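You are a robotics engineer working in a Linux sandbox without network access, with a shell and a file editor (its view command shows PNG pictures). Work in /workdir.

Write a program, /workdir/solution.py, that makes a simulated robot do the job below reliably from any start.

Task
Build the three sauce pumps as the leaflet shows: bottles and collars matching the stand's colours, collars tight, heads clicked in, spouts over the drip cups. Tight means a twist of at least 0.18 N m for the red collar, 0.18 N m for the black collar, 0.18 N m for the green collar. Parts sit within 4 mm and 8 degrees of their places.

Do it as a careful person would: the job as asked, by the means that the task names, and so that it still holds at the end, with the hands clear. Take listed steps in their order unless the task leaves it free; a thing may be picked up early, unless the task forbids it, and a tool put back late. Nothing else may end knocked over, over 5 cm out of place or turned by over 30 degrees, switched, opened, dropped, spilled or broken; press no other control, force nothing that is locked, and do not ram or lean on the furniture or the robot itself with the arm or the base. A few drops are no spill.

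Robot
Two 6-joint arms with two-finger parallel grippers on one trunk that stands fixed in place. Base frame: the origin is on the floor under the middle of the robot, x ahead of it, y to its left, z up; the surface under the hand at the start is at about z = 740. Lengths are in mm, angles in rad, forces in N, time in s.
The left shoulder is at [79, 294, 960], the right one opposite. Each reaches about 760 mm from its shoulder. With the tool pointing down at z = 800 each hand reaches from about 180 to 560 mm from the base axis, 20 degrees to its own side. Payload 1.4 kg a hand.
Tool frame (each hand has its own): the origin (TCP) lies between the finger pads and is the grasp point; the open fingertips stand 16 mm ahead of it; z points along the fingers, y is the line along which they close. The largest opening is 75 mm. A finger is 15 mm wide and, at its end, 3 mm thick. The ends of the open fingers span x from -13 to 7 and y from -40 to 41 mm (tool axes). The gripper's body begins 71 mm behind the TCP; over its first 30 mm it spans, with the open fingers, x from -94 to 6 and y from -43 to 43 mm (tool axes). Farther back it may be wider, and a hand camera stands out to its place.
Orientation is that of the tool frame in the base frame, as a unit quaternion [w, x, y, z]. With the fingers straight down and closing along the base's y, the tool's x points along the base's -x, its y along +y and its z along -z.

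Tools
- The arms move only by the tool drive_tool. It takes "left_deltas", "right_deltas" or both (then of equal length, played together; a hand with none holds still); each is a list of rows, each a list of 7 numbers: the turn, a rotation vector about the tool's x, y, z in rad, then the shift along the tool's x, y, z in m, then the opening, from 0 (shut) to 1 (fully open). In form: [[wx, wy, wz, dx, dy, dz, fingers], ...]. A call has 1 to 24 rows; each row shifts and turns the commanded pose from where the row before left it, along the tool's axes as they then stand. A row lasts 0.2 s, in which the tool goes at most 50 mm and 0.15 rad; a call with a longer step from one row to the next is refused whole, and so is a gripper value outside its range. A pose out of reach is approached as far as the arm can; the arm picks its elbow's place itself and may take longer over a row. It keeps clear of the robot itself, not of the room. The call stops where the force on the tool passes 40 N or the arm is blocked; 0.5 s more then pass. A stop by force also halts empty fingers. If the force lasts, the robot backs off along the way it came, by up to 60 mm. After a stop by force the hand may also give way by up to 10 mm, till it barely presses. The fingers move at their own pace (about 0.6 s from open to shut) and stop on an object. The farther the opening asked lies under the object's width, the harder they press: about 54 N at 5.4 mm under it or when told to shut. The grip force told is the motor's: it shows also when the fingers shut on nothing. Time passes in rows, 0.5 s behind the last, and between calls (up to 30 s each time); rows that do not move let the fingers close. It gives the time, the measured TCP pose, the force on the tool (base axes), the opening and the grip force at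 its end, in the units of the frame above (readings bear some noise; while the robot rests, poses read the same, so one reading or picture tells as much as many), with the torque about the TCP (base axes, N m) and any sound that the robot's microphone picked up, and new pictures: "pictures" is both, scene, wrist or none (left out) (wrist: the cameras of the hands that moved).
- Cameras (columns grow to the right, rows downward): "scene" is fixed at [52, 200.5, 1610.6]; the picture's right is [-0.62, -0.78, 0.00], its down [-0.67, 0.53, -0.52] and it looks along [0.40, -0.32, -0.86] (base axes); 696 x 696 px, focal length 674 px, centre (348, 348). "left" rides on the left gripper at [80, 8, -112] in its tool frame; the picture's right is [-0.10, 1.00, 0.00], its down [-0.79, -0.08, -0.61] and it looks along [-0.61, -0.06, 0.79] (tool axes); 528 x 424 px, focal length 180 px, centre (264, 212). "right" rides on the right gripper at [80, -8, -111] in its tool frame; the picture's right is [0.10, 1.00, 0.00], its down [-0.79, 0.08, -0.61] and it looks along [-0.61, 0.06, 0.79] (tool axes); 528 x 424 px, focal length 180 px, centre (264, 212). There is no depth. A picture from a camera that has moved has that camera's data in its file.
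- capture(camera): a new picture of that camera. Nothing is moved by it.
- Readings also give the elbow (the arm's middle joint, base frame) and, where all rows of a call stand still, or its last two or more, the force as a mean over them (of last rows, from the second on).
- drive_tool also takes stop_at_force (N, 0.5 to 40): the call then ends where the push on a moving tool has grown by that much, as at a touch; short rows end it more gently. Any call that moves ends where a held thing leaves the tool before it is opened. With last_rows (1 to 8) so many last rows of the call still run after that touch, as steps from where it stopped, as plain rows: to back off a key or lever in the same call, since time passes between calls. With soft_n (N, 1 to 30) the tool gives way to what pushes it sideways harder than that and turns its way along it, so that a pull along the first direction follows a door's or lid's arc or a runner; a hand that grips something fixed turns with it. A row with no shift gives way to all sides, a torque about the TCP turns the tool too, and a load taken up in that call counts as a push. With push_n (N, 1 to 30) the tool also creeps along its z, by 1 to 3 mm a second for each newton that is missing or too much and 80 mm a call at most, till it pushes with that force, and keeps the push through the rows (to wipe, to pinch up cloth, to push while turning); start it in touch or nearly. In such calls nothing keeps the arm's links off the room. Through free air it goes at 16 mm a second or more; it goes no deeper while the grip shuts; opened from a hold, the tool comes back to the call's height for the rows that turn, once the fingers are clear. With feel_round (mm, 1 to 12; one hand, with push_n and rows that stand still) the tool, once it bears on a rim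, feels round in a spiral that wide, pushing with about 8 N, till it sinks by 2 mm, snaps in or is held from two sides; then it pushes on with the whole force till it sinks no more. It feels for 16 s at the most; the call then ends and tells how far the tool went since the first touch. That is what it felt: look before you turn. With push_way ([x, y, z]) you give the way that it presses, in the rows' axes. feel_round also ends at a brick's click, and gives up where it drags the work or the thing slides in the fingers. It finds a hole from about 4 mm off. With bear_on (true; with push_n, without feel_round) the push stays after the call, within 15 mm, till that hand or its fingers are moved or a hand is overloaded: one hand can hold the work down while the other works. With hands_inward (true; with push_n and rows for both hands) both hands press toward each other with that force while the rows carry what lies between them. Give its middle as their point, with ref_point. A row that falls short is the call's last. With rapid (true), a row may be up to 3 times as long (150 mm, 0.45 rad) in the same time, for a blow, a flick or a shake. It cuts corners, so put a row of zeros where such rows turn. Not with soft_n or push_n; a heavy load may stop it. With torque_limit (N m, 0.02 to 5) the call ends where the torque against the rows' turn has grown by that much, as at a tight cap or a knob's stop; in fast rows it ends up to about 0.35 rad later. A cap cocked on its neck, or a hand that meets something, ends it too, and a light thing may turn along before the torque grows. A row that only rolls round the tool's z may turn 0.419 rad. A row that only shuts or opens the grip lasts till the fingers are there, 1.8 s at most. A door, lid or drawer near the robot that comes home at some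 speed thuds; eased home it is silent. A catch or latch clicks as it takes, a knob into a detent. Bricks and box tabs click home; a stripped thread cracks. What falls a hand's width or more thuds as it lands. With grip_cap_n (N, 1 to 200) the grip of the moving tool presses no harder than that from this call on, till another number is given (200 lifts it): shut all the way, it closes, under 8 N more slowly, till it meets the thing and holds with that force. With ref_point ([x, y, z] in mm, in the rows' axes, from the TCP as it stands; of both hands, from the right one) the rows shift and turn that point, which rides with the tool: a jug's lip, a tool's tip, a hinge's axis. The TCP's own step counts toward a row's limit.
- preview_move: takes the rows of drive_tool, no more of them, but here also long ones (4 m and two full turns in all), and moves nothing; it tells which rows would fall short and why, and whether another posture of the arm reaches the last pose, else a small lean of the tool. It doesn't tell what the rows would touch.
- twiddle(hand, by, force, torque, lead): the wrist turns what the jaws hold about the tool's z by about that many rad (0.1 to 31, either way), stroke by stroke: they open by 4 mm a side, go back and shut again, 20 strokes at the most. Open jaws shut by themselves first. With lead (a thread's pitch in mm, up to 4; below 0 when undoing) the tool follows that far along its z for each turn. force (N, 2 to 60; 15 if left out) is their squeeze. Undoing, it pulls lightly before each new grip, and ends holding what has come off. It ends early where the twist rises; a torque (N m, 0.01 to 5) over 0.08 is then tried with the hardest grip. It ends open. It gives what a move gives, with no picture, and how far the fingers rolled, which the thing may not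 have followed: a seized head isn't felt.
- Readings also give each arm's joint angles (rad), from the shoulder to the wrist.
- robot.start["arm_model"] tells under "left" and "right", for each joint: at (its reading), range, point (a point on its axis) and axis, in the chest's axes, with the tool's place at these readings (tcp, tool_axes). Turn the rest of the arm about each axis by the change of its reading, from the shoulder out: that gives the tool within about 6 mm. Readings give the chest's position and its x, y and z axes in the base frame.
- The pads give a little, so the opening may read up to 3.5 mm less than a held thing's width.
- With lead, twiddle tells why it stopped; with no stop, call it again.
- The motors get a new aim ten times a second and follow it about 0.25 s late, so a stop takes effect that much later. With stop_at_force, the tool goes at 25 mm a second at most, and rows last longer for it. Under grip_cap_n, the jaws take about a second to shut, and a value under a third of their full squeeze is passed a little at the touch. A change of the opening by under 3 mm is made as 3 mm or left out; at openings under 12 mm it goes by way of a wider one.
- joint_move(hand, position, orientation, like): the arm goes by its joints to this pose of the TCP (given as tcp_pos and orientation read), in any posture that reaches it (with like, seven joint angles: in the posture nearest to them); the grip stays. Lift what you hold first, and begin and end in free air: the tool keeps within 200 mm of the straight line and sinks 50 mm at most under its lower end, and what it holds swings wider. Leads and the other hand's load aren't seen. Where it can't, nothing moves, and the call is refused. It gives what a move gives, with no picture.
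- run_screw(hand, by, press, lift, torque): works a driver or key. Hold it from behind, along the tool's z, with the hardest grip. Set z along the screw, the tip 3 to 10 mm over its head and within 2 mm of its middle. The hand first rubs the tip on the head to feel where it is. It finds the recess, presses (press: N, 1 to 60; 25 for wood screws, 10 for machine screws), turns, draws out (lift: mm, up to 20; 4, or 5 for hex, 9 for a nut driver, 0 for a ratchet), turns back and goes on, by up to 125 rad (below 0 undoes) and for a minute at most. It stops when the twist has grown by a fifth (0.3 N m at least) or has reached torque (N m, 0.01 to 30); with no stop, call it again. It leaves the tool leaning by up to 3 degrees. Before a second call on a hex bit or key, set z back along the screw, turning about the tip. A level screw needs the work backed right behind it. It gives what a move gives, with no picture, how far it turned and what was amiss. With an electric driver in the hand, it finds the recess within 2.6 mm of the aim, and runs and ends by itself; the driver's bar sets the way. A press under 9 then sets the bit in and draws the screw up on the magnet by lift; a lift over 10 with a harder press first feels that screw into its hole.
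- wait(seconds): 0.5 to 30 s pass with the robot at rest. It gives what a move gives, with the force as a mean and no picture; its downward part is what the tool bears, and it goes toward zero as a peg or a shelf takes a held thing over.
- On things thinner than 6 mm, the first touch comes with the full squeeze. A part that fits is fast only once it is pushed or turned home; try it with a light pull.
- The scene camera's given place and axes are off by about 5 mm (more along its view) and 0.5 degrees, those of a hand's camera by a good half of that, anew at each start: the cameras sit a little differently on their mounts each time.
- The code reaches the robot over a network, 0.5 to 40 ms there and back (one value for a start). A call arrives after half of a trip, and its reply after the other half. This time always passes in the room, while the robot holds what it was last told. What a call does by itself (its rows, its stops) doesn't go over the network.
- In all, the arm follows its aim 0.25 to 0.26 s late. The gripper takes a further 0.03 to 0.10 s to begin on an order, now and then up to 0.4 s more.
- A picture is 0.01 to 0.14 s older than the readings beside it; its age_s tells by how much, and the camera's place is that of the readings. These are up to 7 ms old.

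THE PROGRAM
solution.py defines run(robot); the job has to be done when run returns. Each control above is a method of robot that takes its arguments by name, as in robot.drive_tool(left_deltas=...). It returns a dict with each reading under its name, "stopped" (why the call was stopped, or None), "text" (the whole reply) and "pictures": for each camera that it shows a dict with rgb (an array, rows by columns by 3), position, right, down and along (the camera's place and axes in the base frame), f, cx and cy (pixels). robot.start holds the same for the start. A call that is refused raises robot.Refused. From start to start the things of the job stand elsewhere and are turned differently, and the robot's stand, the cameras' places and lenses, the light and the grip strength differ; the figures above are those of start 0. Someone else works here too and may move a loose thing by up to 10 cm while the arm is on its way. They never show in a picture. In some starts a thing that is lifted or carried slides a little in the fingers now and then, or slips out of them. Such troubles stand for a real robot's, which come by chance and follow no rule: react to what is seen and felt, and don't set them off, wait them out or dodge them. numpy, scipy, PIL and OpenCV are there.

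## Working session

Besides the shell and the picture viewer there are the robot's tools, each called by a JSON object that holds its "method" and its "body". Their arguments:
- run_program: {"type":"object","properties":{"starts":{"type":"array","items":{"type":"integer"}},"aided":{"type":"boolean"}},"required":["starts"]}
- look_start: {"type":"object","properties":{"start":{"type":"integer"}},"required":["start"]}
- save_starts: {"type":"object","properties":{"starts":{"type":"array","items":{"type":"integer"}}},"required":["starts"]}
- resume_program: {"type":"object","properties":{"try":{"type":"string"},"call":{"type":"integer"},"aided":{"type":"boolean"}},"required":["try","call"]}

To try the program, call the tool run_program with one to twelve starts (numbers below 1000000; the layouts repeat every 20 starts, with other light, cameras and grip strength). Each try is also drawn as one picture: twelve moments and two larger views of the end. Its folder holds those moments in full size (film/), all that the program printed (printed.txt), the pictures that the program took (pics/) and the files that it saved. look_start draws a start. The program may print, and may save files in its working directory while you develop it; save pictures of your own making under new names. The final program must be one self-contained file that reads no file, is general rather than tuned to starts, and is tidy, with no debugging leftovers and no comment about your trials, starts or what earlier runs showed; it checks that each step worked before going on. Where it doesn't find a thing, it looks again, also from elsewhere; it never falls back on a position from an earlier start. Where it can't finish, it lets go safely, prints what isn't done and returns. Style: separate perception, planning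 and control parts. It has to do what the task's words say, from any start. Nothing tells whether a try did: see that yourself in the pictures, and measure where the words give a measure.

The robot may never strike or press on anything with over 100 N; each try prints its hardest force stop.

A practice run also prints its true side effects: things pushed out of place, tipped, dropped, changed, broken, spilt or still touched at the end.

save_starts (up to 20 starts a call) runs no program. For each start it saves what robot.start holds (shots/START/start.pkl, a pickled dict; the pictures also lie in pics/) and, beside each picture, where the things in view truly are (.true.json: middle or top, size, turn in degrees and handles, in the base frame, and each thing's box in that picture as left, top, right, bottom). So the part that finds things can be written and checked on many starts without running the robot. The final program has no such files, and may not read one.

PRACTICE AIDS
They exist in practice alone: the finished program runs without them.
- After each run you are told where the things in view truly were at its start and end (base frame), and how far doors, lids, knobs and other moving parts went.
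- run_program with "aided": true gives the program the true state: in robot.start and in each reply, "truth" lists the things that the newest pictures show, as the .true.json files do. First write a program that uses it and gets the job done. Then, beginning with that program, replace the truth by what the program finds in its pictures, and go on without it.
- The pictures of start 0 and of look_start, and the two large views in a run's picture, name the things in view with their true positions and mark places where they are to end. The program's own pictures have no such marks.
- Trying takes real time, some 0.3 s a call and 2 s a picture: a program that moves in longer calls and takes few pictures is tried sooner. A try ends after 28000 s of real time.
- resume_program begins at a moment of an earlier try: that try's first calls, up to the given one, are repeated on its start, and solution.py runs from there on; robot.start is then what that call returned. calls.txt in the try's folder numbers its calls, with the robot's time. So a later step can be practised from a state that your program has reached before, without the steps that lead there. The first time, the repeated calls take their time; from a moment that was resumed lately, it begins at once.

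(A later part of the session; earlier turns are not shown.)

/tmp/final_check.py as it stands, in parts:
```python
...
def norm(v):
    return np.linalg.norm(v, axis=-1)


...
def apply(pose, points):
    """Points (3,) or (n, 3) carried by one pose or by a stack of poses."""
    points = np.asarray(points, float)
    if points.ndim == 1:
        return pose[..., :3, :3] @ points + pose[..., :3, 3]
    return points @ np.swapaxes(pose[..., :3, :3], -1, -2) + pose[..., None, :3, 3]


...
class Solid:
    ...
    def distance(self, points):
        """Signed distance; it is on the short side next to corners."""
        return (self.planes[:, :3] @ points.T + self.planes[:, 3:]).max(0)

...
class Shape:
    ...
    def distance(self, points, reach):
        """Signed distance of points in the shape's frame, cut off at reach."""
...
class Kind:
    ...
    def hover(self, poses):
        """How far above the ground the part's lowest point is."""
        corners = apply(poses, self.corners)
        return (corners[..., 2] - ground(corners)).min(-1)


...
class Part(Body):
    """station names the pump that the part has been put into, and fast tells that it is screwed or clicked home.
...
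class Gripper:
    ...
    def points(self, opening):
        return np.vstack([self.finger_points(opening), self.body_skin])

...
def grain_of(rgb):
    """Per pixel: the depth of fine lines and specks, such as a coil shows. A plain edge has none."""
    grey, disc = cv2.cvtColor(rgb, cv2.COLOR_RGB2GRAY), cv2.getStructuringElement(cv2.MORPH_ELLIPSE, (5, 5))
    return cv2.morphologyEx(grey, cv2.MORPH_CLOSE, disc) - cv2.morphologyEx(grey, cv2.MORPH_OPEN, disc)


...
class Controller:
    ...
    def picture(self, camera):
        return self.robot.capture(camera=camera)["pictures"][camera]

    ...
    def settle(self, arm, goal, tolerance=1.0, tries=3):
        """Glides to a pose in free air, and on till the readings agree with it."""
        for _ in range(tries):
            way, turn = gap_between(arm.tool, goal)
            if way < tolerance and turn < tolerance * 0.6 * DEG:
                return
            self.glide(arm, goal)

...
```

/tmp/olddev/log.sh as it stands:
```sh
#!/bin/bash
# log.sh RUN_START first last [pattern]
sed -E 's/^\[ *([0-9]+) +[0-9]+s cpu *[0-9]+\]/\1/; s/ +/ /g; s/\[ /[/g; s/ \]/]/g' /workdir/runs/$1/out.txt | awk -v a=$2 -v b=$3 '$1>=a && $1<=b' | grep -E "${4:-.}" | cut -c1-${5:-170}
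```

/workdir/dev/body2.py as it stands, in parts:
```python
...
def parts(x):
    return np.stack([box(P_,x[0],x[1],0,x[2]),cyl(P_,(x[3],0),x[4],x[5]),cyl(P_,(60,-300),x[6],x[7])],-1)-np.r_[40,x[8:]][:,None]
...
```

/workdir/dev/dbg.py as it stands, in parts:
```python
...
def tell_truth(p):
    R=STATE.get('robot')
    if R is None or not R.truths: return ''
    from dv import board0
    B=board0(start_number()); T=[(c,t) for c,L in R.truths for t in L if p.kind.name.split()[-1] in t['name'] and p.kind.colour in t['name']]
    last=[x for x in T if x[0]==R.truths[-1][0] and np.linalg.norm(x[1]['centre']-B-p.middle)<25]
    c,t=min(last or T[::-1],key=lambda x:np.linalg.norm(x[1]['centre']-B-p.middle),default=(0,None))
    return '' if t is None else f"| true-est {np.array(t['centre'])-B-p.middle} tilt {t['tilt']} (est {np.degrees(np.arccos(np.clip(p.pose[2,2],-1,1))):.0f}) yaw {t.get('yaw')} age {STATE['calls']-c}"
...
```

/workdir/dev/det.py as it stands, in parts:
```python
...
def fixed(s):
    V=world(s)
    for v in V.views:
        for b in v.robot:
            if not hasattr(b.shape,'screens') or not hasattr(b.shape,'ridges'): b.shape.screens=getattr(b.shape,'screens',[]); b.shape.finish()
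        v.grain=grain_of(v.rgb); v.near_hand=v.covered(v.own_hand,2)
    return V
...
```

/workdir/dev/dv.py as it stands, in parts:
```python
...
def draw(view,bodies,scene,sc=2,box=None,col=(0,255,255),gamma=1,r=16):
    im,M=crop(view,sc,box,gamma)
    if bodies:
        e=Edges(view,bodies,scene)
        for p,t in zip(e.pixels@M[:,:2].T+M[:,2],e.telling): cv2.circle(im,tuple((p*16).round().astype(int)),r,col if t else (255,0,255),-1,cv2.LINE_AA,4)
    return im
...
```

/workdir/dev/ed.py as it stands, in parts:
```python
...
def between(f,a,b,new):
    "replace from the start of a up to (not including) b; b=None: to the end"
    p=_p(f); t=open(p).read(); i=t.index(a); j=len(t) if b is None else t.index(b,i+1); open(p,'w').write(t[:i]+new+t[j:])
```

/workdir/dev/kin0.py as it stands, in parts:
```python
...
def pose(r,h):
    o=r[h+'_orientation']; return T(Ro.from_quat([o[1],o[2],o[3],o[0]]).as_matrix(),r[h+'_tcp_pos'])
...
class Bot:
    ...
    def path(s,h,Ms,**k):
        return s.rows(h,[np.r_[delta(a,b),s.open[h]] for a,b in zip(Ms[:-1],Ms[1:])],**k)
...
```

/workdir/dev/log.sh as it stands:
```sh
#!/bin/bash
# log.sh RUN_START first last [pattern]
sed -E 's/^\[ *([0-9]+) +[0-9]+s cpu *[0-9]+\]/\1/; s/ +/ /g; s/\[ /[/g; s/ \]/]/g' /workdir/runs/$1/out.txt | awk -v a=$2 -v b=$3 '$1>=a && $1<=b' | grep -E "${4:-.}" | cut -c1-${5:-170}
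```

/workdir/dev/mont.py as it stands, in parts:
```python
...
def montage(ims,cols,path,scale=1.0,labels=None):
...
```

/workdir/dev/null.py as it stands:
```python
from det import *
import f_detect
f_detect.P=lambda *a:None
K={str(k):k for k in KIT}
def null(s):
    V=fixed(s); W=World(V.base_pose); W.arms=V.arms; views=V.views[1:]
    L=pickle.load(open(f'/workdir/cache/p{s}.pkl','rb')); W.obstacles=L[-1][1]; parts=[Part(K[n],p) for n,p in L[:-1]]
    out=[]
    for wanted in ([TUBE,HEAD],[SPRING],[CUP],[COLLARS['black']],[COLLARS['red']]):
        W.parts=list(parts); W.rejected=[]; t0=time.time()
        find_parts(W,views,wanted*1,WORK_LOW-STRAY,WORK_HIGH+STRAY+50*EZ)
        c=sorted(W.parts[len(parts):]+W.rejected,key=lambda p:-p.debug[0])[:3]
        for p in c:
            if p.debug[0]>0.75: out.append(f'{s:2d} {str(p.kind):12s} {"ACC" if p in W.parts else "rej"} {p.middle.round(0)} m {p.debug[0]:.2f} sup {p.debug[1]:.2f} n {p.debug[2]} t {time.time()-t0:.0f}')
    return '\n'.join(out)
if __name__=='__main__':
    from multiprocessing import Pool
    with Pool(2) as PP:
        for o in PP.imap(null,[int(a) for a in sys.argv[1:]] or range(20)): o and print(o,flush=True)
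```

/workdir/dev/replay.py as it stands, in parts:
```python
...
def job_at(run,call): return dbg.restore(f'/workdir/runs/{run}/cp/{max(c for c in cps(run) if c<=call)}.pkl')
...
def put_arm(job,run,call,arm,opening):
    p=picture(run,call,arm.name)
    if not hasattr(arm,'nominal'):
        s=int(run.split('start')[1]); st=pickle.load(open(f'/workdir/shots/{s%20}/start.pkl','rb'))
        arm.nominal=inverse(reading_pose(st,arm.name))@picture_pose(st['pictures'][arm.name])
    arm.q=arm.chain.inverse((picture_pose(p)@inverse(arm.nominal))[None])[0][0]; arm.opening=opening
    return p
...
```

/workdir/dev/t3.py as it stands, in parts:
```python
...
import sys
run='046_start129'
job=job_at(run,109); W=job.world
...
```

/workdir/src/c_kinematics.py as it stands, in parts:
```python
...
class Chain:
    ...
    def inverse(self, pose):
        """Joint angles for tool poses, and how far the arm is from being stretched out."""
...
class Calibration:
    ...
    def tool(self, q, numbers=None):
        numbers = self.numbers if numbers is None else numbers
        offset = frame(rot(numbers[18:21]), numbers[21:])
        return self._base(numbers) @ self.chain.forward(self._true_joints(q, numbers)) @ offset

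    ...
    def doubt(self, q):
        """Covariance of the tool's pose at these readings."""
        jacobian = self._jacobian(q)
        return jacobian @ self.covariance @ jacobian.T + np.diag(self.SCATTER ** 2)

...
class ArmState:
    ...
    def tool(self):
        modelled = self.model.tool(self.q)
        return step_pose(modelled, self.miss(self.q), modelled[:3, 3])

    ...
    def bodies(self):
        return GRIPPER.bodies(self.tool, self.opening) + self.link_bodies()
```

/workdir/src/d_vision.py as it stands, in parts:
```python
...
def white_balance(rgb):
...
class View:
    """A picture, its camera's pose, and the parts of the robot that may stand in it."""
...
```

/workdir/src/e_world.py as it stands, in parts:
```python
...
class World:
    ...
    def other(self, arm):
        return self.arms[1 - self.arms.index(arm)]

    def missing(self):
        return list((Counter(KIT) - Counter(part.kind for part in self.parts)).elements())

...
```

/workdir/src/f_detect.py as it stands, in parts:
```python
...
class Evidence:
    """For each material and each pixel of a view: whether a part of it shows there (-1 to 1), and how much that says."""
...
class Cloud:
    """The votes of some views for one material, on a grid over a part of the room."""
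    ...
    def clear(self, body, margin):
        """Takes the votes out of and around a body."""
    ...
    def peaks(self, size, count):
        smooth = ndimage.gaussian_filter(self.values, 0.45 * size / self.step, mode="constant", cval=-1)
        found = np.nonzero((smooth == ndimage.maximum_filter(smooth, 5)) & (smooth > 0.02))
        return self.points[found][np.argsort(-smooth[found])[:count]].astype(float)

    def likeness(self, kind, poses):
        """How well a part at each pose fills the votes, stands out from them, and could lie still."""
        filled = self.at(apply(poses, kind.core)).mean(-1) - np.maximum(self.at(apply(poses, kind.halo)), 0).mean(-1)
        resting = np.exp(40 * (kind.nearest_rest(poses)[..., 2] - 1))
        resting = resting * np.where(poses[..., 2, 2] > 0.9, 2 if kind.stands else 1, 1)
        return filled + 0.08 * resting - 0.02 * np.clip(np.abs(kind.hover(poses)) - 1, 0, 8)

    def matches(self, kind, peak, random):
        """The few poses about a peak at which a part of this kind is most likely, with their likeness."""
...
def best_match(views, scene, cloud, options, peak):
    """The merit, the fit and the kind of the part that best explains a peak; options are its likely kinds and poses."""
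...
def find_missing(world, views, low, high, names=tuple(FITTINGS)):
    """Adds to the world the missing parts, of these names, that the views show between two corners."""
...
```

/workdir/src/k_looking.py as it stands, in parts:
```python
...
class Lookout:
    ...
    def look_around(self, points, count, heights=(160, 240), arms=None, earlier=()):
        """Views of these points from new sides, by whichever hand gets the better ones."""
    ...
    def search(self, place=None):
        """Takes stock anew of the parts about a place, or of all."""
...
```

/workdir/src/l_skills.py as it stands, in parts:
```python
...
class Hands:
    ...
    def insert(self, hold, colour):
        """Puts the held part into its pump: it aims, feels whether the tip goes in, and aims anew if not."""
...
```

View /workdir/pics/m.png

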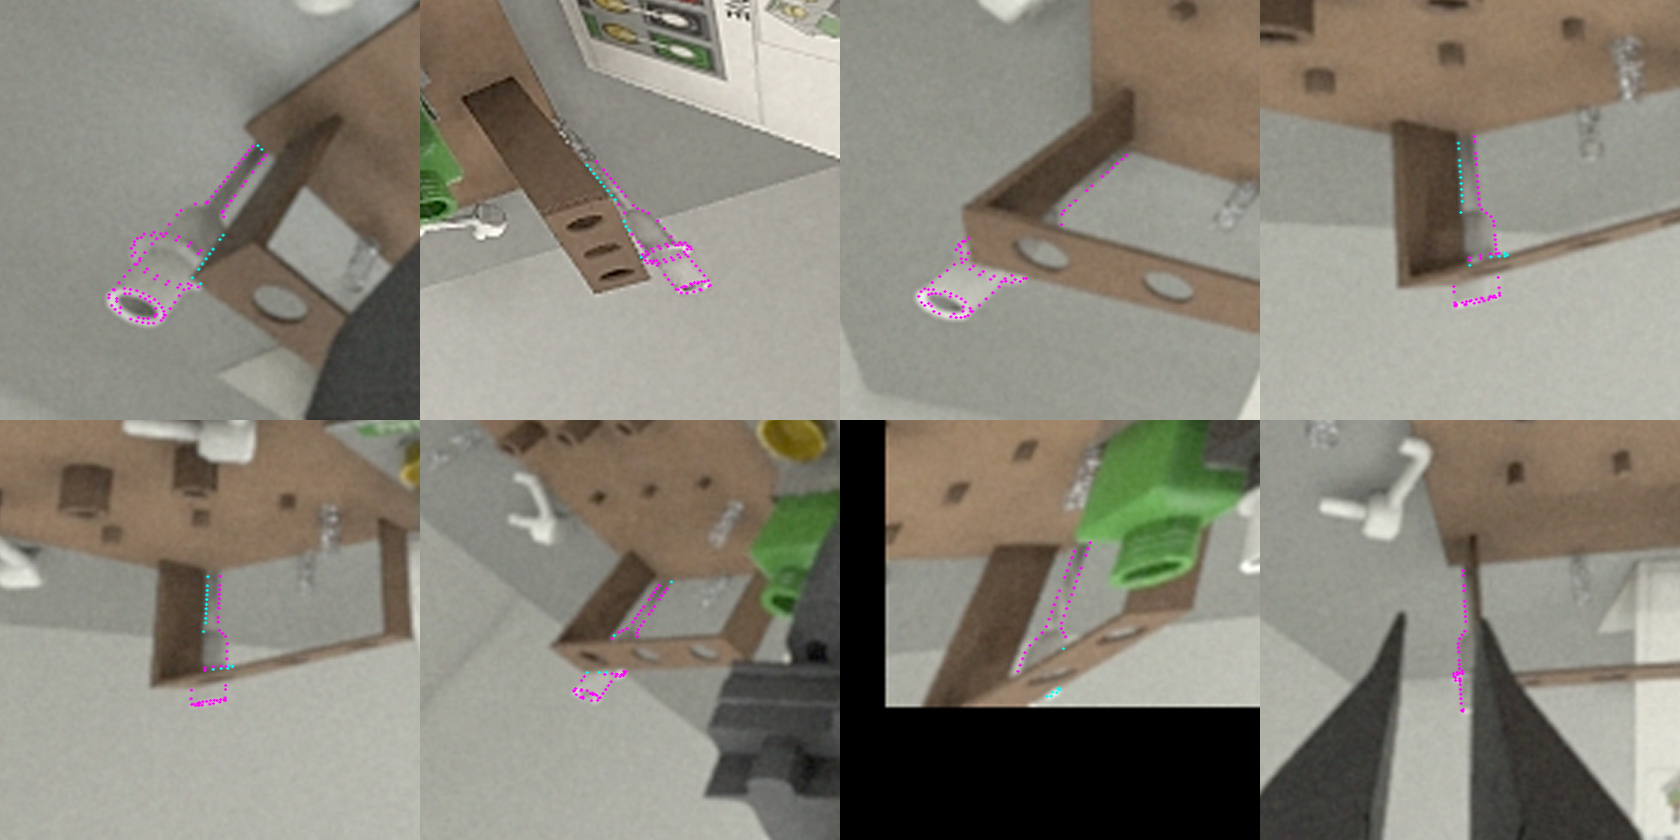

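```bash
cd /workdir && dev/log.sh 046_start129 0 1700 "NOT LOC" 100 | tr '\n' ';' | cut -c1-1500; echo; for r in 044 045 046; do for d in runs/${r}_start*; do echo -n "$(basename $d | cut -c10-):$(grep -c 'NOT LOC' $d/out.txt) "; done; echo; done;  dev/log.sh 046_start129 0 135 "look l|LOCATED l" 100; cat > dev/t4.py <<'E'
from replay import *
run='046_start129'
ims=[]
for c in (140,143,147,263,270,258):
    job=job_at(run,c); W=job.world; arm=W.arms[0]
    p=put_arm(job,run,c,arm,57.); tic=inverse(arm.mount)
    v=View(p,arm.tool@arm.mount,GRIPPER.bodies(tic,arm.opening)[:3],W.other(arm).bodies())
    print(c,v.gain,np.sqrt(arm.model.doubt(arm.q).diagonal())*np.repeat([57.3,1],3),arm.q)
    ims.append(draw(v,FIXTURE,W.bodies(),sc=1,gamma=1,r=14))
montage(ims,3)
E
cd dev; python t4.py; sed -n 1,80p ../src/d_vision.py
```

```text
7 NOT LOCATED l 683 0.04 [0. 0. 0. 0. 0. 0.];10 NOT LOCATED l 502 0.04 [0. 0. 0. 0. 0. 0.];20 NOT LOCATED l 317 0.05 [0. 0. 0. 0. 0. 0.];23 NOT LOCATED l 234 0.17 [0. 0. 0. 0. 0. 0.];26 NOT LOCATED l 144 0.08 [0. 0. 0. 0. 0. 0.];29 NOT LOCATED l 127 0.1 [0. 0. 0. 0. 0. 0.];31 NOT LOCATED l 523 0.06 [0. 0. 0. 0. 0. 0.];34 NOT LOCATED l 520 0.07 [0. 0. 0. 0. 0. 0.];36 NOT LOCATED l 380 0.03 [0. 0. 0. 0. 0. 0.];39 NOT LOCATED l 307 0.02 [0. 0. 0. 0. 0. 0.];41 NOT LOCATED l 423 0.04 [0. 0. 0. 0. 0. 0.];44 NOT LOCATED l 409 0.04 [0. 0. 0. 0. 0. 0.];46 NOT LOCATED l 194 0.12 [0. 0. 0. 0. 0. 0.];49 NOT LOCATED l 126 0.04 [0. 0. 0. 0. 0. 0.];76 NOT LOCATED l 573 0.06 [0. 0. 0. 0. 0. 0.];79 NOT LOCATED l 735 0.06 [0. 0. 0. 0. 0. 0.];81 NOT LOCATED l 442 0.05 [0. 0. 0. 0. 0. 0.];84 NOT LOCATED l 382 0.05 [0. 0. 0. 0. 0. 0.];86 NOT LOCATED l 333 0.11 [0. 0. 0. 0. 0. 0.];89 NOT LOCATED l 280 0.07 [0. 0. 0. 0. 0. 0.];140 NOT LOCATED l 631 0.07 [0. 0. 0. 0. 0.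 0.];143 NOT LOCATED l 686 0.05 [0. 0. 0. 0. 0. 0.];147 NOT LOCATED l 188 0.15 [0. 0. 0. 0. 0. 0.];150 NOT LOCATED l 178 0.12 [0. 0. 0. 0. 0. 0.];154 NOT LOCATED l 559 0.21 [0. 0. 0. 0. 0. 0.];157 NOT LOCATED l 588 0.09 [0. 0. 0. 0. 0. 0.];159 NOT LOCATED l 416 0.04 [0. 0. 0. 0. 0. 0.];162 NOT LOCATED l 911 0.08 [0. 0. 0. 0. 0. 0.];165 NOT LOCATED l 417 0.12 [0. 0. 0. 0. 0. 0.];168 NOT LOCATED l 431 0.15 [0. 0. 0. 0. 0. 0.];170 NOT LOCATED l 626 0.2 [0. 0. 0. 0. 0. 0.];173 NOT LOCATED l 235 0.11 [0. 0. 0. 0. 0. 0.];175 NOT LOCATED l 3

60:3 61:0 65:5 67:8 68:0 69:14 71:0 72:2 76:0 77:4 78:0 79:0 
80:4 82:4 83:0 84:6 86:0 88:14 90:4 92:0 93:0 94:4 95:0 97:0 
120:2 121:0 123:0 125:4 127:8 128:0 129:85 131:0 136:0 137:2 138:6 139:0 
7 NOT LOCATED l 683 0.04 [0. 0. 0. 0. 0. 0.]
10 NOT LOCATED l 502 0.04 [0. 0. 0. 0. 0. 0.]
20 NOT LOCATED l 317 0.05 [0. 0. 0. 0. 0. 0.]
23 NOT LOCATED l 234 0.17 [0. 0. 0. 0. 0. 0.]
26 NOT LOCATED l 144 0.08 [0. 0. 0. 0. 0. 0.]
29 NOT LOCATED l 127 0.1 [0. 0. 0. 0. 0. 0.]
31 NOT LOCATED l 523 0.06 [0. 0. 0. 0. 0. 0.]
34 NOT LOCATED l 520 0.07 [0. 0. 0. 0. 0. 0.]
36 NOT LOCATED l 380 0.03 [0. 0. 0. 0. 0. 0.]
39 NOT LOCATED l 307 0.02 [0. 0. 0. 0. 0. 0.]
41 NOT LOCATED l 423 0.04 [0. 0. 0. 0. 0. 0.]
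44 NOT LOCATED l 409 0.04 [0. 0. 0. 0. 0. 0.]
46 NOT LOCATED l 194 0.12 [0. 0. 0. 0. 0. 0.]
49 NOT LOCATED l 126 0.04 [0. 0. 0. 0. 0. 0.]
76 NOT LOCATED l 573 0.06 [0. 0. 0. 0. 0. 0.]
79 NOT LOCATED l 735 0.06 [0. 0. 0. 0. 0. 0.]
81 NOT LOCATED l 442 0.05 [0. 0. 0. 0. 0. 0.]
84 NOT LOCATED l 382 0.05 [0. 0. 0. 0. 0. 0.]
86 NOT LOCATED l 333 0.11 [0. 0. 0. 0. 0. 0.]
89 NOT LOCATED l 280 0.07 [0. 0. 0. 0. 0. 0.]
140 [1. 1. 1.] [ 3.53  4.88  4.14 30.51 32.87 35.67] [0.43 0.79 1.39 0.64 1.68 0.3 ]
143 [1. 1. 1.] [ 3.53  4.88  4.14 30.51 32.87 35.67] [0.43 0.79 1.39 0.64 1.68 0.3 ]
147 [1. 1. 1.] [ 3.58  4.93  4.06 30.11 33.28 36.17] [0.45 0.97 1.06 1.03 1.88 1.36]
263 [1. 1. 1.] [ 4.51  3.99  4.15 31.33 29.71 32.79] [0.91 0.89 1.2  1.05 1.57 0.76]
270 [1. 1. 1.] [ 4.72  3.72  4.15 30.45 30.67 32.5 ] [ 1.03  0.88  1.25  1.02  1.57 -0.79]
from c_kinematics import *

# ======================================================================================================================
# Perception: pictures, and fitting models to their edges
# ======================================================================================================================

OPPONENTS = np.array([[1 / 3, 1 / 3, 1 / 3], [1, -1, 0], [0.5, 0.5, -1]], np.float32)
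PALETTE = np.array([(150, 150, 150), (125, 92, 70), (190, 40, 35), (70, 145, 55), (45, 43, 42), (185, 150, 40),
                    (205, 205, 198), (150, 150, 150), (205, 203, 192), (0, 0, 0)]) @ OPPONENTS.T


def contrast_tables():
    """For each pair of materials: the change of colour and grain to look for, and how much the opposite change counts."""
    count = len(PALETTE)
    change, opposite = np.zeros((count, count, 4)), np.zeros((count, count))
    for a, b in itertools.product(range(UNKNOWN), repeat=2):
        d = PALETTE[a] - PALETTE[b]
        if norm(d[1:]) > 15:
            brightness = 0.0 if {a, b} & {GREY, COIL} else 0.5 if BLACK in (a, b) else 0.15
            change[a, b, :3] = unit(d * (brightness, 1, 1))
        elif COIL in (a, b):
            change[a, b, 0] = 0.2 * np.sign(d[0])
        elif abs(d[0]) > 30:
            change[a, b, 0], opposite[a, b] = 0.6 * np.sign(d[0]), 0.5 * (abs(d[0]) < 80)
        else:
            change[a, b, 0], opposite[a, b] = 0.4, 1
        change[a, b, 3] = 0.8 * (int(a == COIL) - int(b == COIL))
    return change, opposite


EDGE_CHANGE, EDGE_OPPOSITE = contrast_tables()


def white_balance(rgb):
    pixels, gain = rgb[::4, ::4].reshape(-1, 3).astype(np.float32), np.ones(3)
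    for tolerance in (0.25, 0.12, 0.06):
        balanced = pixels * gain
        level = balanced.mean(1)
        grey = (np.ptp(balanced, axis=1) < tolerance * level) & (level > 80) & (pixels.max(1) < 245)
        if grey.sum() > 50:
            gain = gain / np.median(balanced[grey] / level[grey, None], 0)
    return gain.astype(np.float32)


def grain_of(rgb):
    """Per pixel: the depth of fine lines and specks, such as a coil shows. A plain edge has none."""
    grey, disc = cv2.cvtColor(rgb, cv2.COLOR_RGB2GRAY), cv2.getStructuringElement(cv2.MORPH_ELLIPSE, (5, 5))
    return cv2.morphologyEx(grey, cv2.MORPH_CLOSE, disc) - cv2.morphologyEx(grey, cv2.MORPH_OPEN, disc)


def picture_pose(picture):
    """Where a picture says that its camera is, in the robot's base frame."""
    u, _, vt = np.linalg.svd(np.c_[picture["right"], picture["down"], picture["along"]])
    return frame(u @ vt, picture["position"])


class View:
    """A picture, its camera's pose, and the parts of the robot that may stand in it."""

    def __init__(self, picture, pose, riders=(), others=()):
        self.rgb, self.pose = np.asarray(picture["rgb"], np.uint8), pose
        self.focal, self.centre = picture["f"], np.array([picture["cx"], picture["cy"]]) - 0.5
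        self.size = np.array(self.rgb.shape[1::-1])
        self.gain = white_balance(self.rgb)
        self.riders, self.others = list(riders), list(others)
        self.grain = grain_of(self.rgb)
        self.near_hand = self.covered(self.own_hand, 2)

    @property
    def eye(self):
        return self.pose[:3, 3]

    @property
    def own_hand(self):
        """riders are given in the camera's frame and go with it; others stand in the room."""
        return [Body(b.shape, self.pose @ b.pose) for b in self.riders]

    @property
    def robot(self):
        return self.own_hand + self.othersTraceback (most recent call last):
  File "/workdir/dev/t4.py", line 6, in <module>
    p=put_arm(job,run,c,arm,57.); tic=inverse(arm.mount)
  File "/workdir/dev/replay.py", line 22, in put_arm
    p=picture(run,call,arm.name)
  File "/workdir/dev/replay.py", line 20, in picture
    f=pic_names(run)[call]; assert cam in f; p=json.load(open(f+'.json')); p['rgb']=cv2.imread(f+'.png')[...,::-1].copy(); return p
                                   ^^^^^^^^
AssertionError
```

View /workdir/pics/m.png

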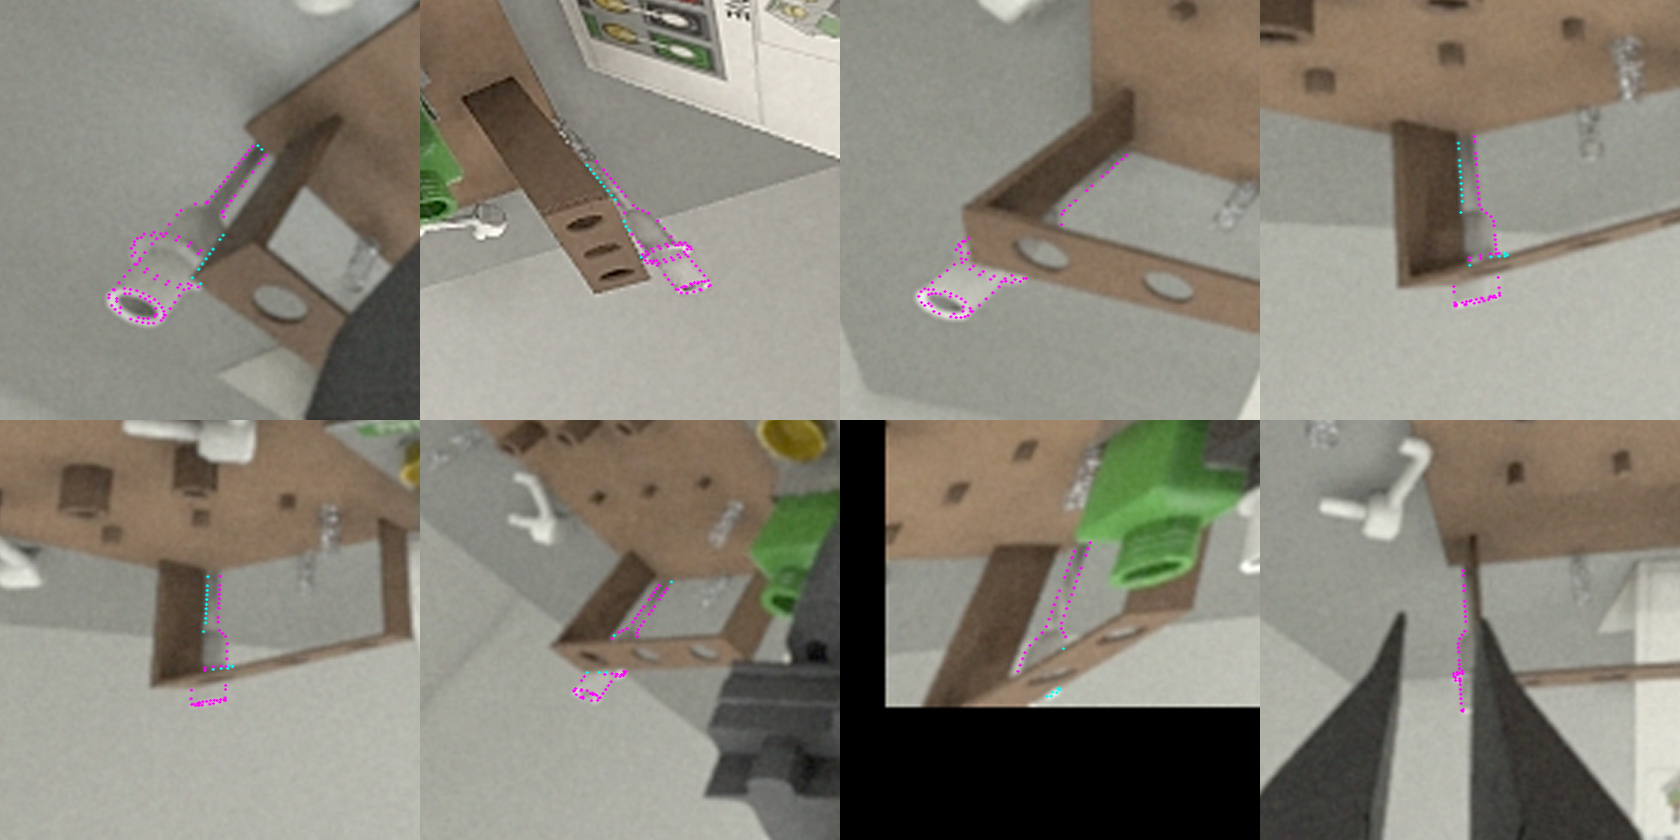

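```bash
cd /workdir/dev && sed -i 's/,270,258)/,270,7)/; s/job=job_at(run,c)/job=job_at(run,max(c,109))/' t4.py && python t4.py >/dev/null && echo drawn; sed -n '/^def search_camera/,/^def /p;/^def brown/,/^def /p;/^def find_board/,$p' ../src/d_vision.py; python - <<'E'
import glob,cv2,numpy as np,sys
sys.path.insert(0,'/workdir/src')
from d_vision import white_balance
np.set_printoptions(precision=2,suppress=True)
R=[]
for d in sorted(glob.glob('/workdir/runs/04[2-6]_start*')+glob.glob('/workdir/runs/00[78]_start*')):
    for cam in ('left','right','scene'):
        f=f'{d}/pics/000_{cam}.png'; im=cv2.imread(f)
        if im is None: continue
        im=im[...,::-1]; g=white_balance(im); R.append((np.ptp(np.log(g)),d.split('/')[-1],cam,g,np.median(im.reshape(-1,3),0),np.percentile(im,[5,95])))
R.sort(key=lambda r:-r[0])
print(len(R))
for r in R[:6]+R[-2:]: print(*r)
print('darkest/brightest'); R.sort(key=lambda r:r[4].mean())
for r in R[:5]+R[-4:]: print(*r)
E
```

```text
def brownness(view):
    """Per pixel, from -1 to 1: whether it has the board's colour; 0 where the robot stands."""
    red, green, blue = cv2.split(cv2.GaussianBlur(view.balanced(), (0, 0), 1.0) + 3)
    warm, yellow = np.log(red / green), np.log(green / blue)
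    brown = (warm > 0.14) & (warm < 0.55) & (yellow > 0.1) & (yellow < 0.55)
    return np.where(view.covered(view.robot, 2), 0, np.where(brown, 1, -1)).astype(np.float32)


def board_probes():
def search_camera(view, covariance, pivot=np.zeros(3)):
    """Brings a view's pose near to the truth when its guess may be far off."""
    random = np.random.default_rng(0)
    brown = cv2.GaussianBlur(brownness(view), (0, 0), 1.5)
    anchor, prior = view.pose @ shift(pivot), np.linalg.inv(covariance)
    mean, scatter = np.zeros(6), covariance
    for _ in range(7):
        steps = np.vstack([mean, random.multivariate_normal(mean, scatter, 250)])
        poses = frame(rot(steps[:, :3]) @ anchor[:3, :3], anchor[:3, 3] + steps[:, 3:]) @ shift(-pivot)
        score = board_agreement(view, brown, poses) - 1.5 * np.einsum("ni,ij,nj->n", steps, prior, steps)
        best = np.argsort(-score)[:20]
        mean, scatter = steps[best].mean(0), 1.3 * np.cov(steps[best].T) + 0.002 * covariance
    view.pose = poses[best[0]]


def find_board(view):
def find_board(view):
    """The robot's base frame as seen from the board, from a view whose pose is given in the base frame."""
    brown = cv2.GaussianBlur(brownness(view), (0, 0), 3)
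    best = np.array([480.0, -100.0, 0.0])
    for reach, count in (((240, 360, 0.6), (13, 19, 7)), ((40, 40, 0.15), (9, 9, 7)), ((10, 10, 0.04), (7, 7, 7))):
        grid = np.stack(np.meshgrid(*[np.linspace(-r, r, n) for r, n in zip(reach, count)]), -1).reshape(-1, 3) + best
        bases = inverse(upright(np.c_[grid[:, :2], np.full(len(grid), BOARD_IN_BASE_Z)], grid[:, 2]))
        score = np.concatenate([board_agreement(view, brown, part @ view.pose) for part in np.array_split(bases, 8)])
        best, base = grid[score.argmax()], bases[score.argmax()]
    return base
204
0.2286468 044_start67 left [1.14 0.97 0.91] [127. 148. 156.] [ 36. 227.]
0.17817685 008_start116 scene [0.92 0.99 1.1 ] [143. 131. 116.] [ 39. 217.]
0.17654413 042_start3 right [0.93 0.97 1.11] [122. 117. 100.] [ 29. 168.]
0.17183349 007_start101 right [0.93 0.98 1.11] [134. 126. 109.] [ 35. 177.]
0.16876069 046_start121 left [0.93 0.99 1.1 ] [135. 124. 104.] [ 31. 172.]
0.16077824 046_start121 right [0.93 0.98 1.1 ] [126. 118. 105.] [ 32. 165.]
0.0041776 042_start18 left [1. 1. 1.] [153. 152. 147.] [ 40. 218.]
0.0 046_start129 left [1. 1. 1.] [154. 126.  99.] [ 30. 204.]
darkest/brightest
0.0178844 046_start127 right [0.99 1.   1.01] [82. 81. 79.] [ 22. 118.]
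0.0326356 044_start68 scene [1.01 0.98 1.02] [96. 90. 80.] [ 35. 184.]
0.14523968 007_start107 scene [0.94 1.   1.08] [113.  96.  78.] [ 34. 189.]
0.10913568 044_start61 scene [0.96 0.98 1.07] [107.  95.  85.] [ 33. 181.]
0.03294707 007_start100 scene [1.02 0.99 1.  ] [101.  97.  95.] [ 35. 186.]
0.049808584 044_start71 left [0.99 0.98 1.03] [166. 165. 153.] [ 46. 241.]
0.11993255 045_start94 scene [0.95 0.98 1.08] [174. 167. 148.] [ 33. 232.]
0.009555649 044_start69 scene [1.   1.   1.01] [167. 166. 163.] [ 48. 247.]
0.0124584995 044_start79 left [1.   0.99 1.  ] [171. 171. 162.] [ 44. 232.]Traceback (most recent call last):
  File "/workdir/dev/t4.py", line 10, in <module>
    montage(ims,3)
    ~~~~~~~^^^^^^^
TypeError: montage() missing 1 required positional argument: 'path'
[ WARN:0@3.186] global loadsave.cpp:275 findDecoder imread_('/workdir/runs/043_start0/pics/000_left.png'): can't open/read file: check file path/integrity
[ WARN:0@3.186] global loadsave.cpp:275 findDecoder imread_('/workdir/runs/043_start0/pics/000_right.png'): can't open/read file: check file path/integrity
[ WARN:0@3.186] global loadsave.cpp:275 findDecoder imread_('/workdir/runs/043_start0/pics/000_scene.png'): can't open/read file: check file path/integrity
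```

```bash
cd /workdir/dev && cat > wb.py <<'E'
import glob,cv2,numpy as np,sys
sys.path.insert(0,'/workdir/src')
from d_vision import white_balance
np.set_printoptions(precision=2,suppress=True,linewidth=200)
def new(rgb):
    pixels = cv2.resize(rgb, None, fx=0.25, fy=0.25, interpolation=cv2.INTER_AREA).reshape(-1, 3).astype(np.float32)
    pixels = pixels[(pixels.min(1) > 20) & (pixels.max(1) < 245)]
    tints = np.log(pixels / pixels.mean(1, keepdims=True))
    coolness = tints[:, 2] - tints[:, 0] - 3 * np.maximum(tints[:, 1] - 0.08, 0)
    cast = np.median(tints[coolness > np.percentile(coolness, 90)], 0)
    for tolerance in (0.15, 0.12, 0.06):
        grey = (np.ptp(tints - cast, axis=1) < tolerance) & (pixels.mean(1) > 80)
        if grey.sum() > 50:
            cast = np.median(tints[grey], 0)
    return np.exp(-cast)
if __name__=='__main__':
  for d in sorted(glob.glob('/workdir/runs/04[46]_start*')):
    for cam in ('left','right','scene'):
        F=sorted(glob.glob(f'{d}/pics/*_{cam}.png'))[::5]
        I=[cv2.imread(f)[...,::-1].copy() for f in F]
        o=np.log([white_balance(i) for i in I]); n=np.log([new(i) for i in I])
        c=lambda g:g[:,2]-g[:,0]
        o,n=c(o),c(n)
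        if np.abs(o-n).max()>0.04 or np.ptp(n)>0.12: print(d[-8:],cam,len(F),'old',np.percentile(o,[0,50,100]),'new',np.percentile(n,[0,50,100]))
E
python wb.py
```

```text
start129 left 34 old [0. 0. 0.] new [0.34 0.37 0.38]
```

```bash
cd /workdir && dev/e <<'E'
between('d_vision','def white_balance(rgb):','def grain_of(','''def white_balance(rgb):
    """The gains that make grey things grey. Nothing in the room is blue, so they are the least warm in the picture."""
    pixels = cv2.resize(rgb, None, fx=0.25, fy=0.25, interpolation=cv2.INTER_AREA).reshape(-1, 3).astype(np.float32) + 1
    tints, lit = np.log(pixels / pixels.mean(1, keepdims=True)), (pixels.min(1) > 20) & (pixels.max(1) < 245)
    coolness = np.where(lit, tints[:, 2] - tints[:, 0] - 3 * np.maximum(tints[:, 1] - 0.08, 0), -9)
    cast = np.median(tints[coolness >= np.percentile(coolness, 91)], 0)
    for tolerance in (0.15, 0.12, 0.06):
        grey = lit & (np.ptp(tints - cast, axis=1) < tolerance) & (pixels.mean(1) > 80)
        if grey.sum() > 50:
            cast = np.median(tints[grey], 0)
    return np.exp(-cast)


''')
sub('f_detect','''    labels, count = ndimage.label(''','''    for cloud, part in itertools.product(clouds, world.parts):
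        cloud.clear(part, 12)
    labels, count = ndimage.label(''')
between('f_detect','def find_parts(','def find_racked_tubes','''def is_credible(world, cloud, part, fit, merit):
    """Whether a part that has been fitted is taken to be there; more is asked where one was sought in vain before."""
    kind, skin = part.kind, apply(part.pose, part.kind.skin)
    doubts = sum(norm(part.middle - place) < 15 for place in world.doubted)
    known = any((other.distance(apply(part.pose, kind.core), 1) < 0).mean() > 0.35
                for other in world.parts if other.kind.material == kind.material)
    afloat = kind.hover(part.pose) > 30 and min(body.distance(skin, 9).min() for body in world.bodies()) > 6
    plain = kind is SPRING and cloud.likeness(kind, part.pose) < 0.3
    return merit > 1 + 0.15 * doubts and fit.support > 0.3 and not (known or afloat or plain)


def find_parts(world, views, wanted, low, high):
    """Adds to the world those of the wanted kinds, all of one material, that the views show; the surest first."""
    def consider(merit, fit, kind):
        part = Part(kind, fit.pose)
        part.faint = merit < SURE_MERIT
        part.debug = (merit, fit.support, fit.count, [])  #dbg
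        if kind in wanted and is_credible(world, cloud, part, fit, weighed(merit, fit)):
            world.parts.append(part)
            wanted.remove(kind)
            cloud.clear(part, 6)
            P('  found', part.kind, part.middle, 'up', part.pose[2, 2], np.array(part.debug[:2]) * 10, fit.count, tell_truth(part))  #dbg
        else:  #dbg
            world.rejected.append(part)  #dbg

    def weighed(merit, fit):
        return merit + min(fit.merit / 300, 0.3)

    wanted, faint, random = list(wanted), [], np.random.default_rng(0)
    cloud = Cloud([Evidence(view, world.bodies()) for view in views], wanted[0].material, low, high, 4.0)
    for body in world.bodies():
        cloud.clear(body, 0)
    groups = [([option for kind in dict.fromkeys(wanted) for option in cloud.matches(kind, peak, random)], peak)
              for peak in cloud.peaks(wanted[0].thickness, 7 + 2 * len(wanted))]
    while wanted and groups:
        groups = [(sorted(((cloud.likeness(kind, pose), kind, pose) for _, kind, pose in options if kind in wanted),
                          key=lambda option: -option[0]), peak) for options, peak in groups]
        groups = sorted((group for group in groups if group[0]), key=lambda group: group[0][0][0])
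        if not groups or groups[-1][0][0][0] < -0.15:
            break
        options, peak = groups.pop()
        options = [option[1:] for option in options[:4] if option[0] > options[0][0] - 0.25]
        result = best_match(views, world.bodies(), cloud, options, peak)
        if result[0] < SURE_MERIT:
            faint.append(result)
        else:
            consider(*result)
    for result in sorted(faint, key=lambda result: -weighed(*result[:2])):
        consider(*result)


''')
between('k_looking','''        find_missing(world, views, WORK_LOW, WORK_HIGH)
        P('SURVEY leaflet''','    def search(','''        P('SURVEY leaflet', leaflet and leaflet.pose[:3, 3])  #dbg
        self.take_stock(views, points, WORK_LOW, WORK_HIGH, True)

    def take_stock(self, views, points, low, high, whole):
        """Finds the missing parts between two corners, which enclose the whole room or some of it.

        A part that shows only faintly, or one that is nowhere, calls for more views of it and of these points.
        """
        world = self.world
        find_missing(world, views, low, high)
        faint = [part for part in world.parts if part.faint]
        P('FAINT', *[part.kind for part in faint], 'missing', *world.missing())  #dbg
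        for part in faint:
            views += self.look_around(part.middle + 20 * STAR, 2, (110, 200), earlier=views)
        if faint or whole and world.missing():
            views += self.look_around(points, 5 if whole else 1, (110, 200), earlier=views)
            world.parts = [part for part in world.parts if part not in faint]
            find_missing(world, views, low, high)
            P('STOCK missing', *world.missing())  #dbg
        for part in world.parts:
            part.faint = False

''')
sub('k_looking','''        find_missing(self.world, views, low, high + 50 * EZ)
''','''        self.take_stock(views, points, low, high + 50 * EZ, place is None)
''')
sub('b_models','faint tells that the views in which it was found left a doubt about it.','faint tells that the views in which it was found left a doubt, which closer ones have yet to settle.')
E
sed -i 's/v.grain=grain_of(v.rgb);/v.grain=grain_of(v.rgb); v.gain=white_balance(v.rgb);/' dev/det.py; cd dev; time python det.py
```

```text
 3 MISSING spring; rejected spring [ 179. -246.    8.] 1.07 0.27; spring [-216.  302.    8.] 0.68 0.21; spring [-215.  395.   -3.] 0.61 0.26
 3 tube          [ 159. -310.   12.] tilt   82 | err   3.9 tilt  78 of 3 | merit 1.25 sup 0.49 n 358
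 8 drip cup      [-166.  230.    6.] tilt   16 | err   2.6 tilt  32 of 3 | merit 1.51 sup 0.49 n 262
real	6m28.070s
user	12m3.046s
sys	0m15.360s
```

```bash
cd /workdir && dev/log.sh 046_start127 85 107 "" 200 | grep -v " look"; echo; dev/log.sh 046_start136 112 134 "" 200 | grep -v " look"; echo;  dev/log.sh 046_start123 385 460 "PLAN|ENTERED|on rim|slip|in hand|shut|truth|SETB" 170
```

```text
86 shut 42.7 44.6 14.3
87 in hand drip cup [0.06 0.24 0.02 -1.24 -0. -0.86]
89 slip? 20 0.73 20 0.78 1.45
89 PLAN leave drip cup [-175.5 122.64 48.83] 0.32 r(-12,-79,33 w44 tilt20)
92 slip? 24 0.74 24 0.84 2.45
94 miss [-0.15 -0.55 0.74] [-0.01 0.08]
95 sink 8 9.34 [-1.36 0.51 4.81]
96 sink 3 -0.2 [-3.74 1.64 5.76]
96 ENTERED 3.39 of 3.0 from [-0.48 -0.3 5.74] | true-est [0.92 -1.31 11.89] tilt 4 (est 1) yaw -131.0 age 2
96 DOWN 3.39 of 3.0
102 seated drip cup [0.64 -0.71 -0.18] 36 0.85
102 sits? drip cup [0.64 -0.71 0.] 119.84 36 0.85 free 0.93 [-5. -2.6 0. 0.94 -1.65 0.88] | true-est [0.36 -1.29 3.5] tilt 8 (est 0) yaw -132.0 age 0
106 seated drip cup [1.22 -1.57 0.68] 92 0.24
106 sits? drip cup [1.22 -1.57 0.] 119.85 92 0.24 free 0.57 [-5.8 -5.72 0. 1.68 -1.36 2.59] | true-est [-0.22 -0.43 3.5] tilt 8 (est 0) yaw -132.0 age 0
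106 SETBACK the drip cup does not sit right [-9.09 -81.92 19.99]

114 shut 42.9 44.6 10.5
115 in hand drip cup [-0.15 0.25 0.03 0.08 0.28 0.03]
117 slip? 29 0.36 31 0.6 5.41
117 in hand drip cup [0.11 -8.84 0. 0.71 -0.22 3.23]
117 in hand drip cup [0.47 -0.22 -0.01 0.11 -0.74 0.13]
117 PLAN leave drip cup [-124.16 135.94 49.6] 0.47 r(-11,1,32 w44 tilt1)
119 slip? 32 0.48 34 0.63 6.03
121 miss [-0.5 0.04 1.24] [0.01 0.02]
122 sink 9 10.55 [0.27 -0.29 2.65]
123 sink 3 0.51 [-0.06 -0.28 5.39]
123 ENTERED 4.81 of 3.0 from [-0.1 -0.49 6.24] | true-est [0.19 1.23 15.31] tilt 9 (est 0) yaw -38.0 age 2
123 DOWN 4.81 of 3.0
129 seated drip cup [-0.97 0.86 -0.04] 81 0.52
129 sits? drip cup [-0.97 0.86 0.] -0.09 81 0.52 free 0.67 [3.04 10.77 -0.02 -3.3 0.56 3.19] | true-est [-1.03 0.14 2.5] tilt 8 (est 0) yaw -38.0 age 0
133 seated drip cup [-1.06 0.19 0.6] 93 0.38
133 sits? drip cup [-1.06 0.19 0.] 0.18 93 0.38 free 0.56 [-0.3 7.77 -0. -1.75 0.23 2.33] | true-est [-0.94 0.81 2.5] tilt 8 (est 0) yaw -38.0 age 0
133 SETBACK the drip cup does not sit right [-12.46 0.47 19.74]

385 slip? 63 0.66 63 0.68 1.03
391 ENTERED 6.9 of 36.3 from [-0.53 0.67 5.36] | true-est [-45.23 -1.19 12.1] tilt 0 (est 2) yaw 80.0 age 2
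393 on rim at [-1.3 4.11 -6.43]
393 slip? 55 0.76 55 0.77 0.43
399 ENTERED 8.09 of 36.3 from [1.24 -1.64 0.08] | true-est [-45.08 -4.66 1.28] tilt 1 (est 1) yaw 80.0 age 6
401 on rim at [-1.91 4.06 -6.19]
401 slip? 55 0.8 55 0.81 0.4
411 ENTERED 0.92 of 36.3 from [1.38 -4.35 2.39] | true-est [-41.88 -7.7 -5.9] tilt 1 (est 1) yaw 80.0 age 18
412 on rim at [-0.44 -1.42 0.46]
412 slip? 63 0.72 62 0.75 3.51
422 ENTERED 8.27 of 36.3 from [2.05 -1.91 2.77] | true-est [-44.53 -2.95 1.47] tilt 1 (est 2) yaw 80.0 age 29
424 on rim at [-1.99 5.06 -6.37]
424 slip? 56 0.74 54 0.78 1.33
434 ENTERED 0.98 of 36.3 from [3.92 -4.38 1.18] | true-est [-39.69 -6.5 -5.84] tilt 1 (est 1) yaw 80.0 age 41
435 on rim at [2.63 -1.33 0.26]
435 slip? 64 0.71 62 0.73 4.5
443 ENTERED 0.7 of 36.3 from [1.61 -3.01 4.6] | true-est [-43.01 -2.34 0.88] tilt 0 (est 1) yaw 81.0 age 31
444 on rim at [0.78 -0.52 0.05]
444 slip? 62 0.73 62 0.77 2.1
446 PLAN leave black bottle [51.88 2.31 113.02] 1.28 l(-53,243,99 w32 tilt60)
448 slip? 62 0.71 61 0.76 1.85
458 SETBACK the black bottle does not go in None
459 PLAN take black bottle [-42.75 247.8 52.06] 2.08 l(-46,247,69 w55 tilt50) l(52,0,77 w55 tilt50)
```

```bash
cd /workdir
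python dev/mk.py dev
```

```text
(no output)
```

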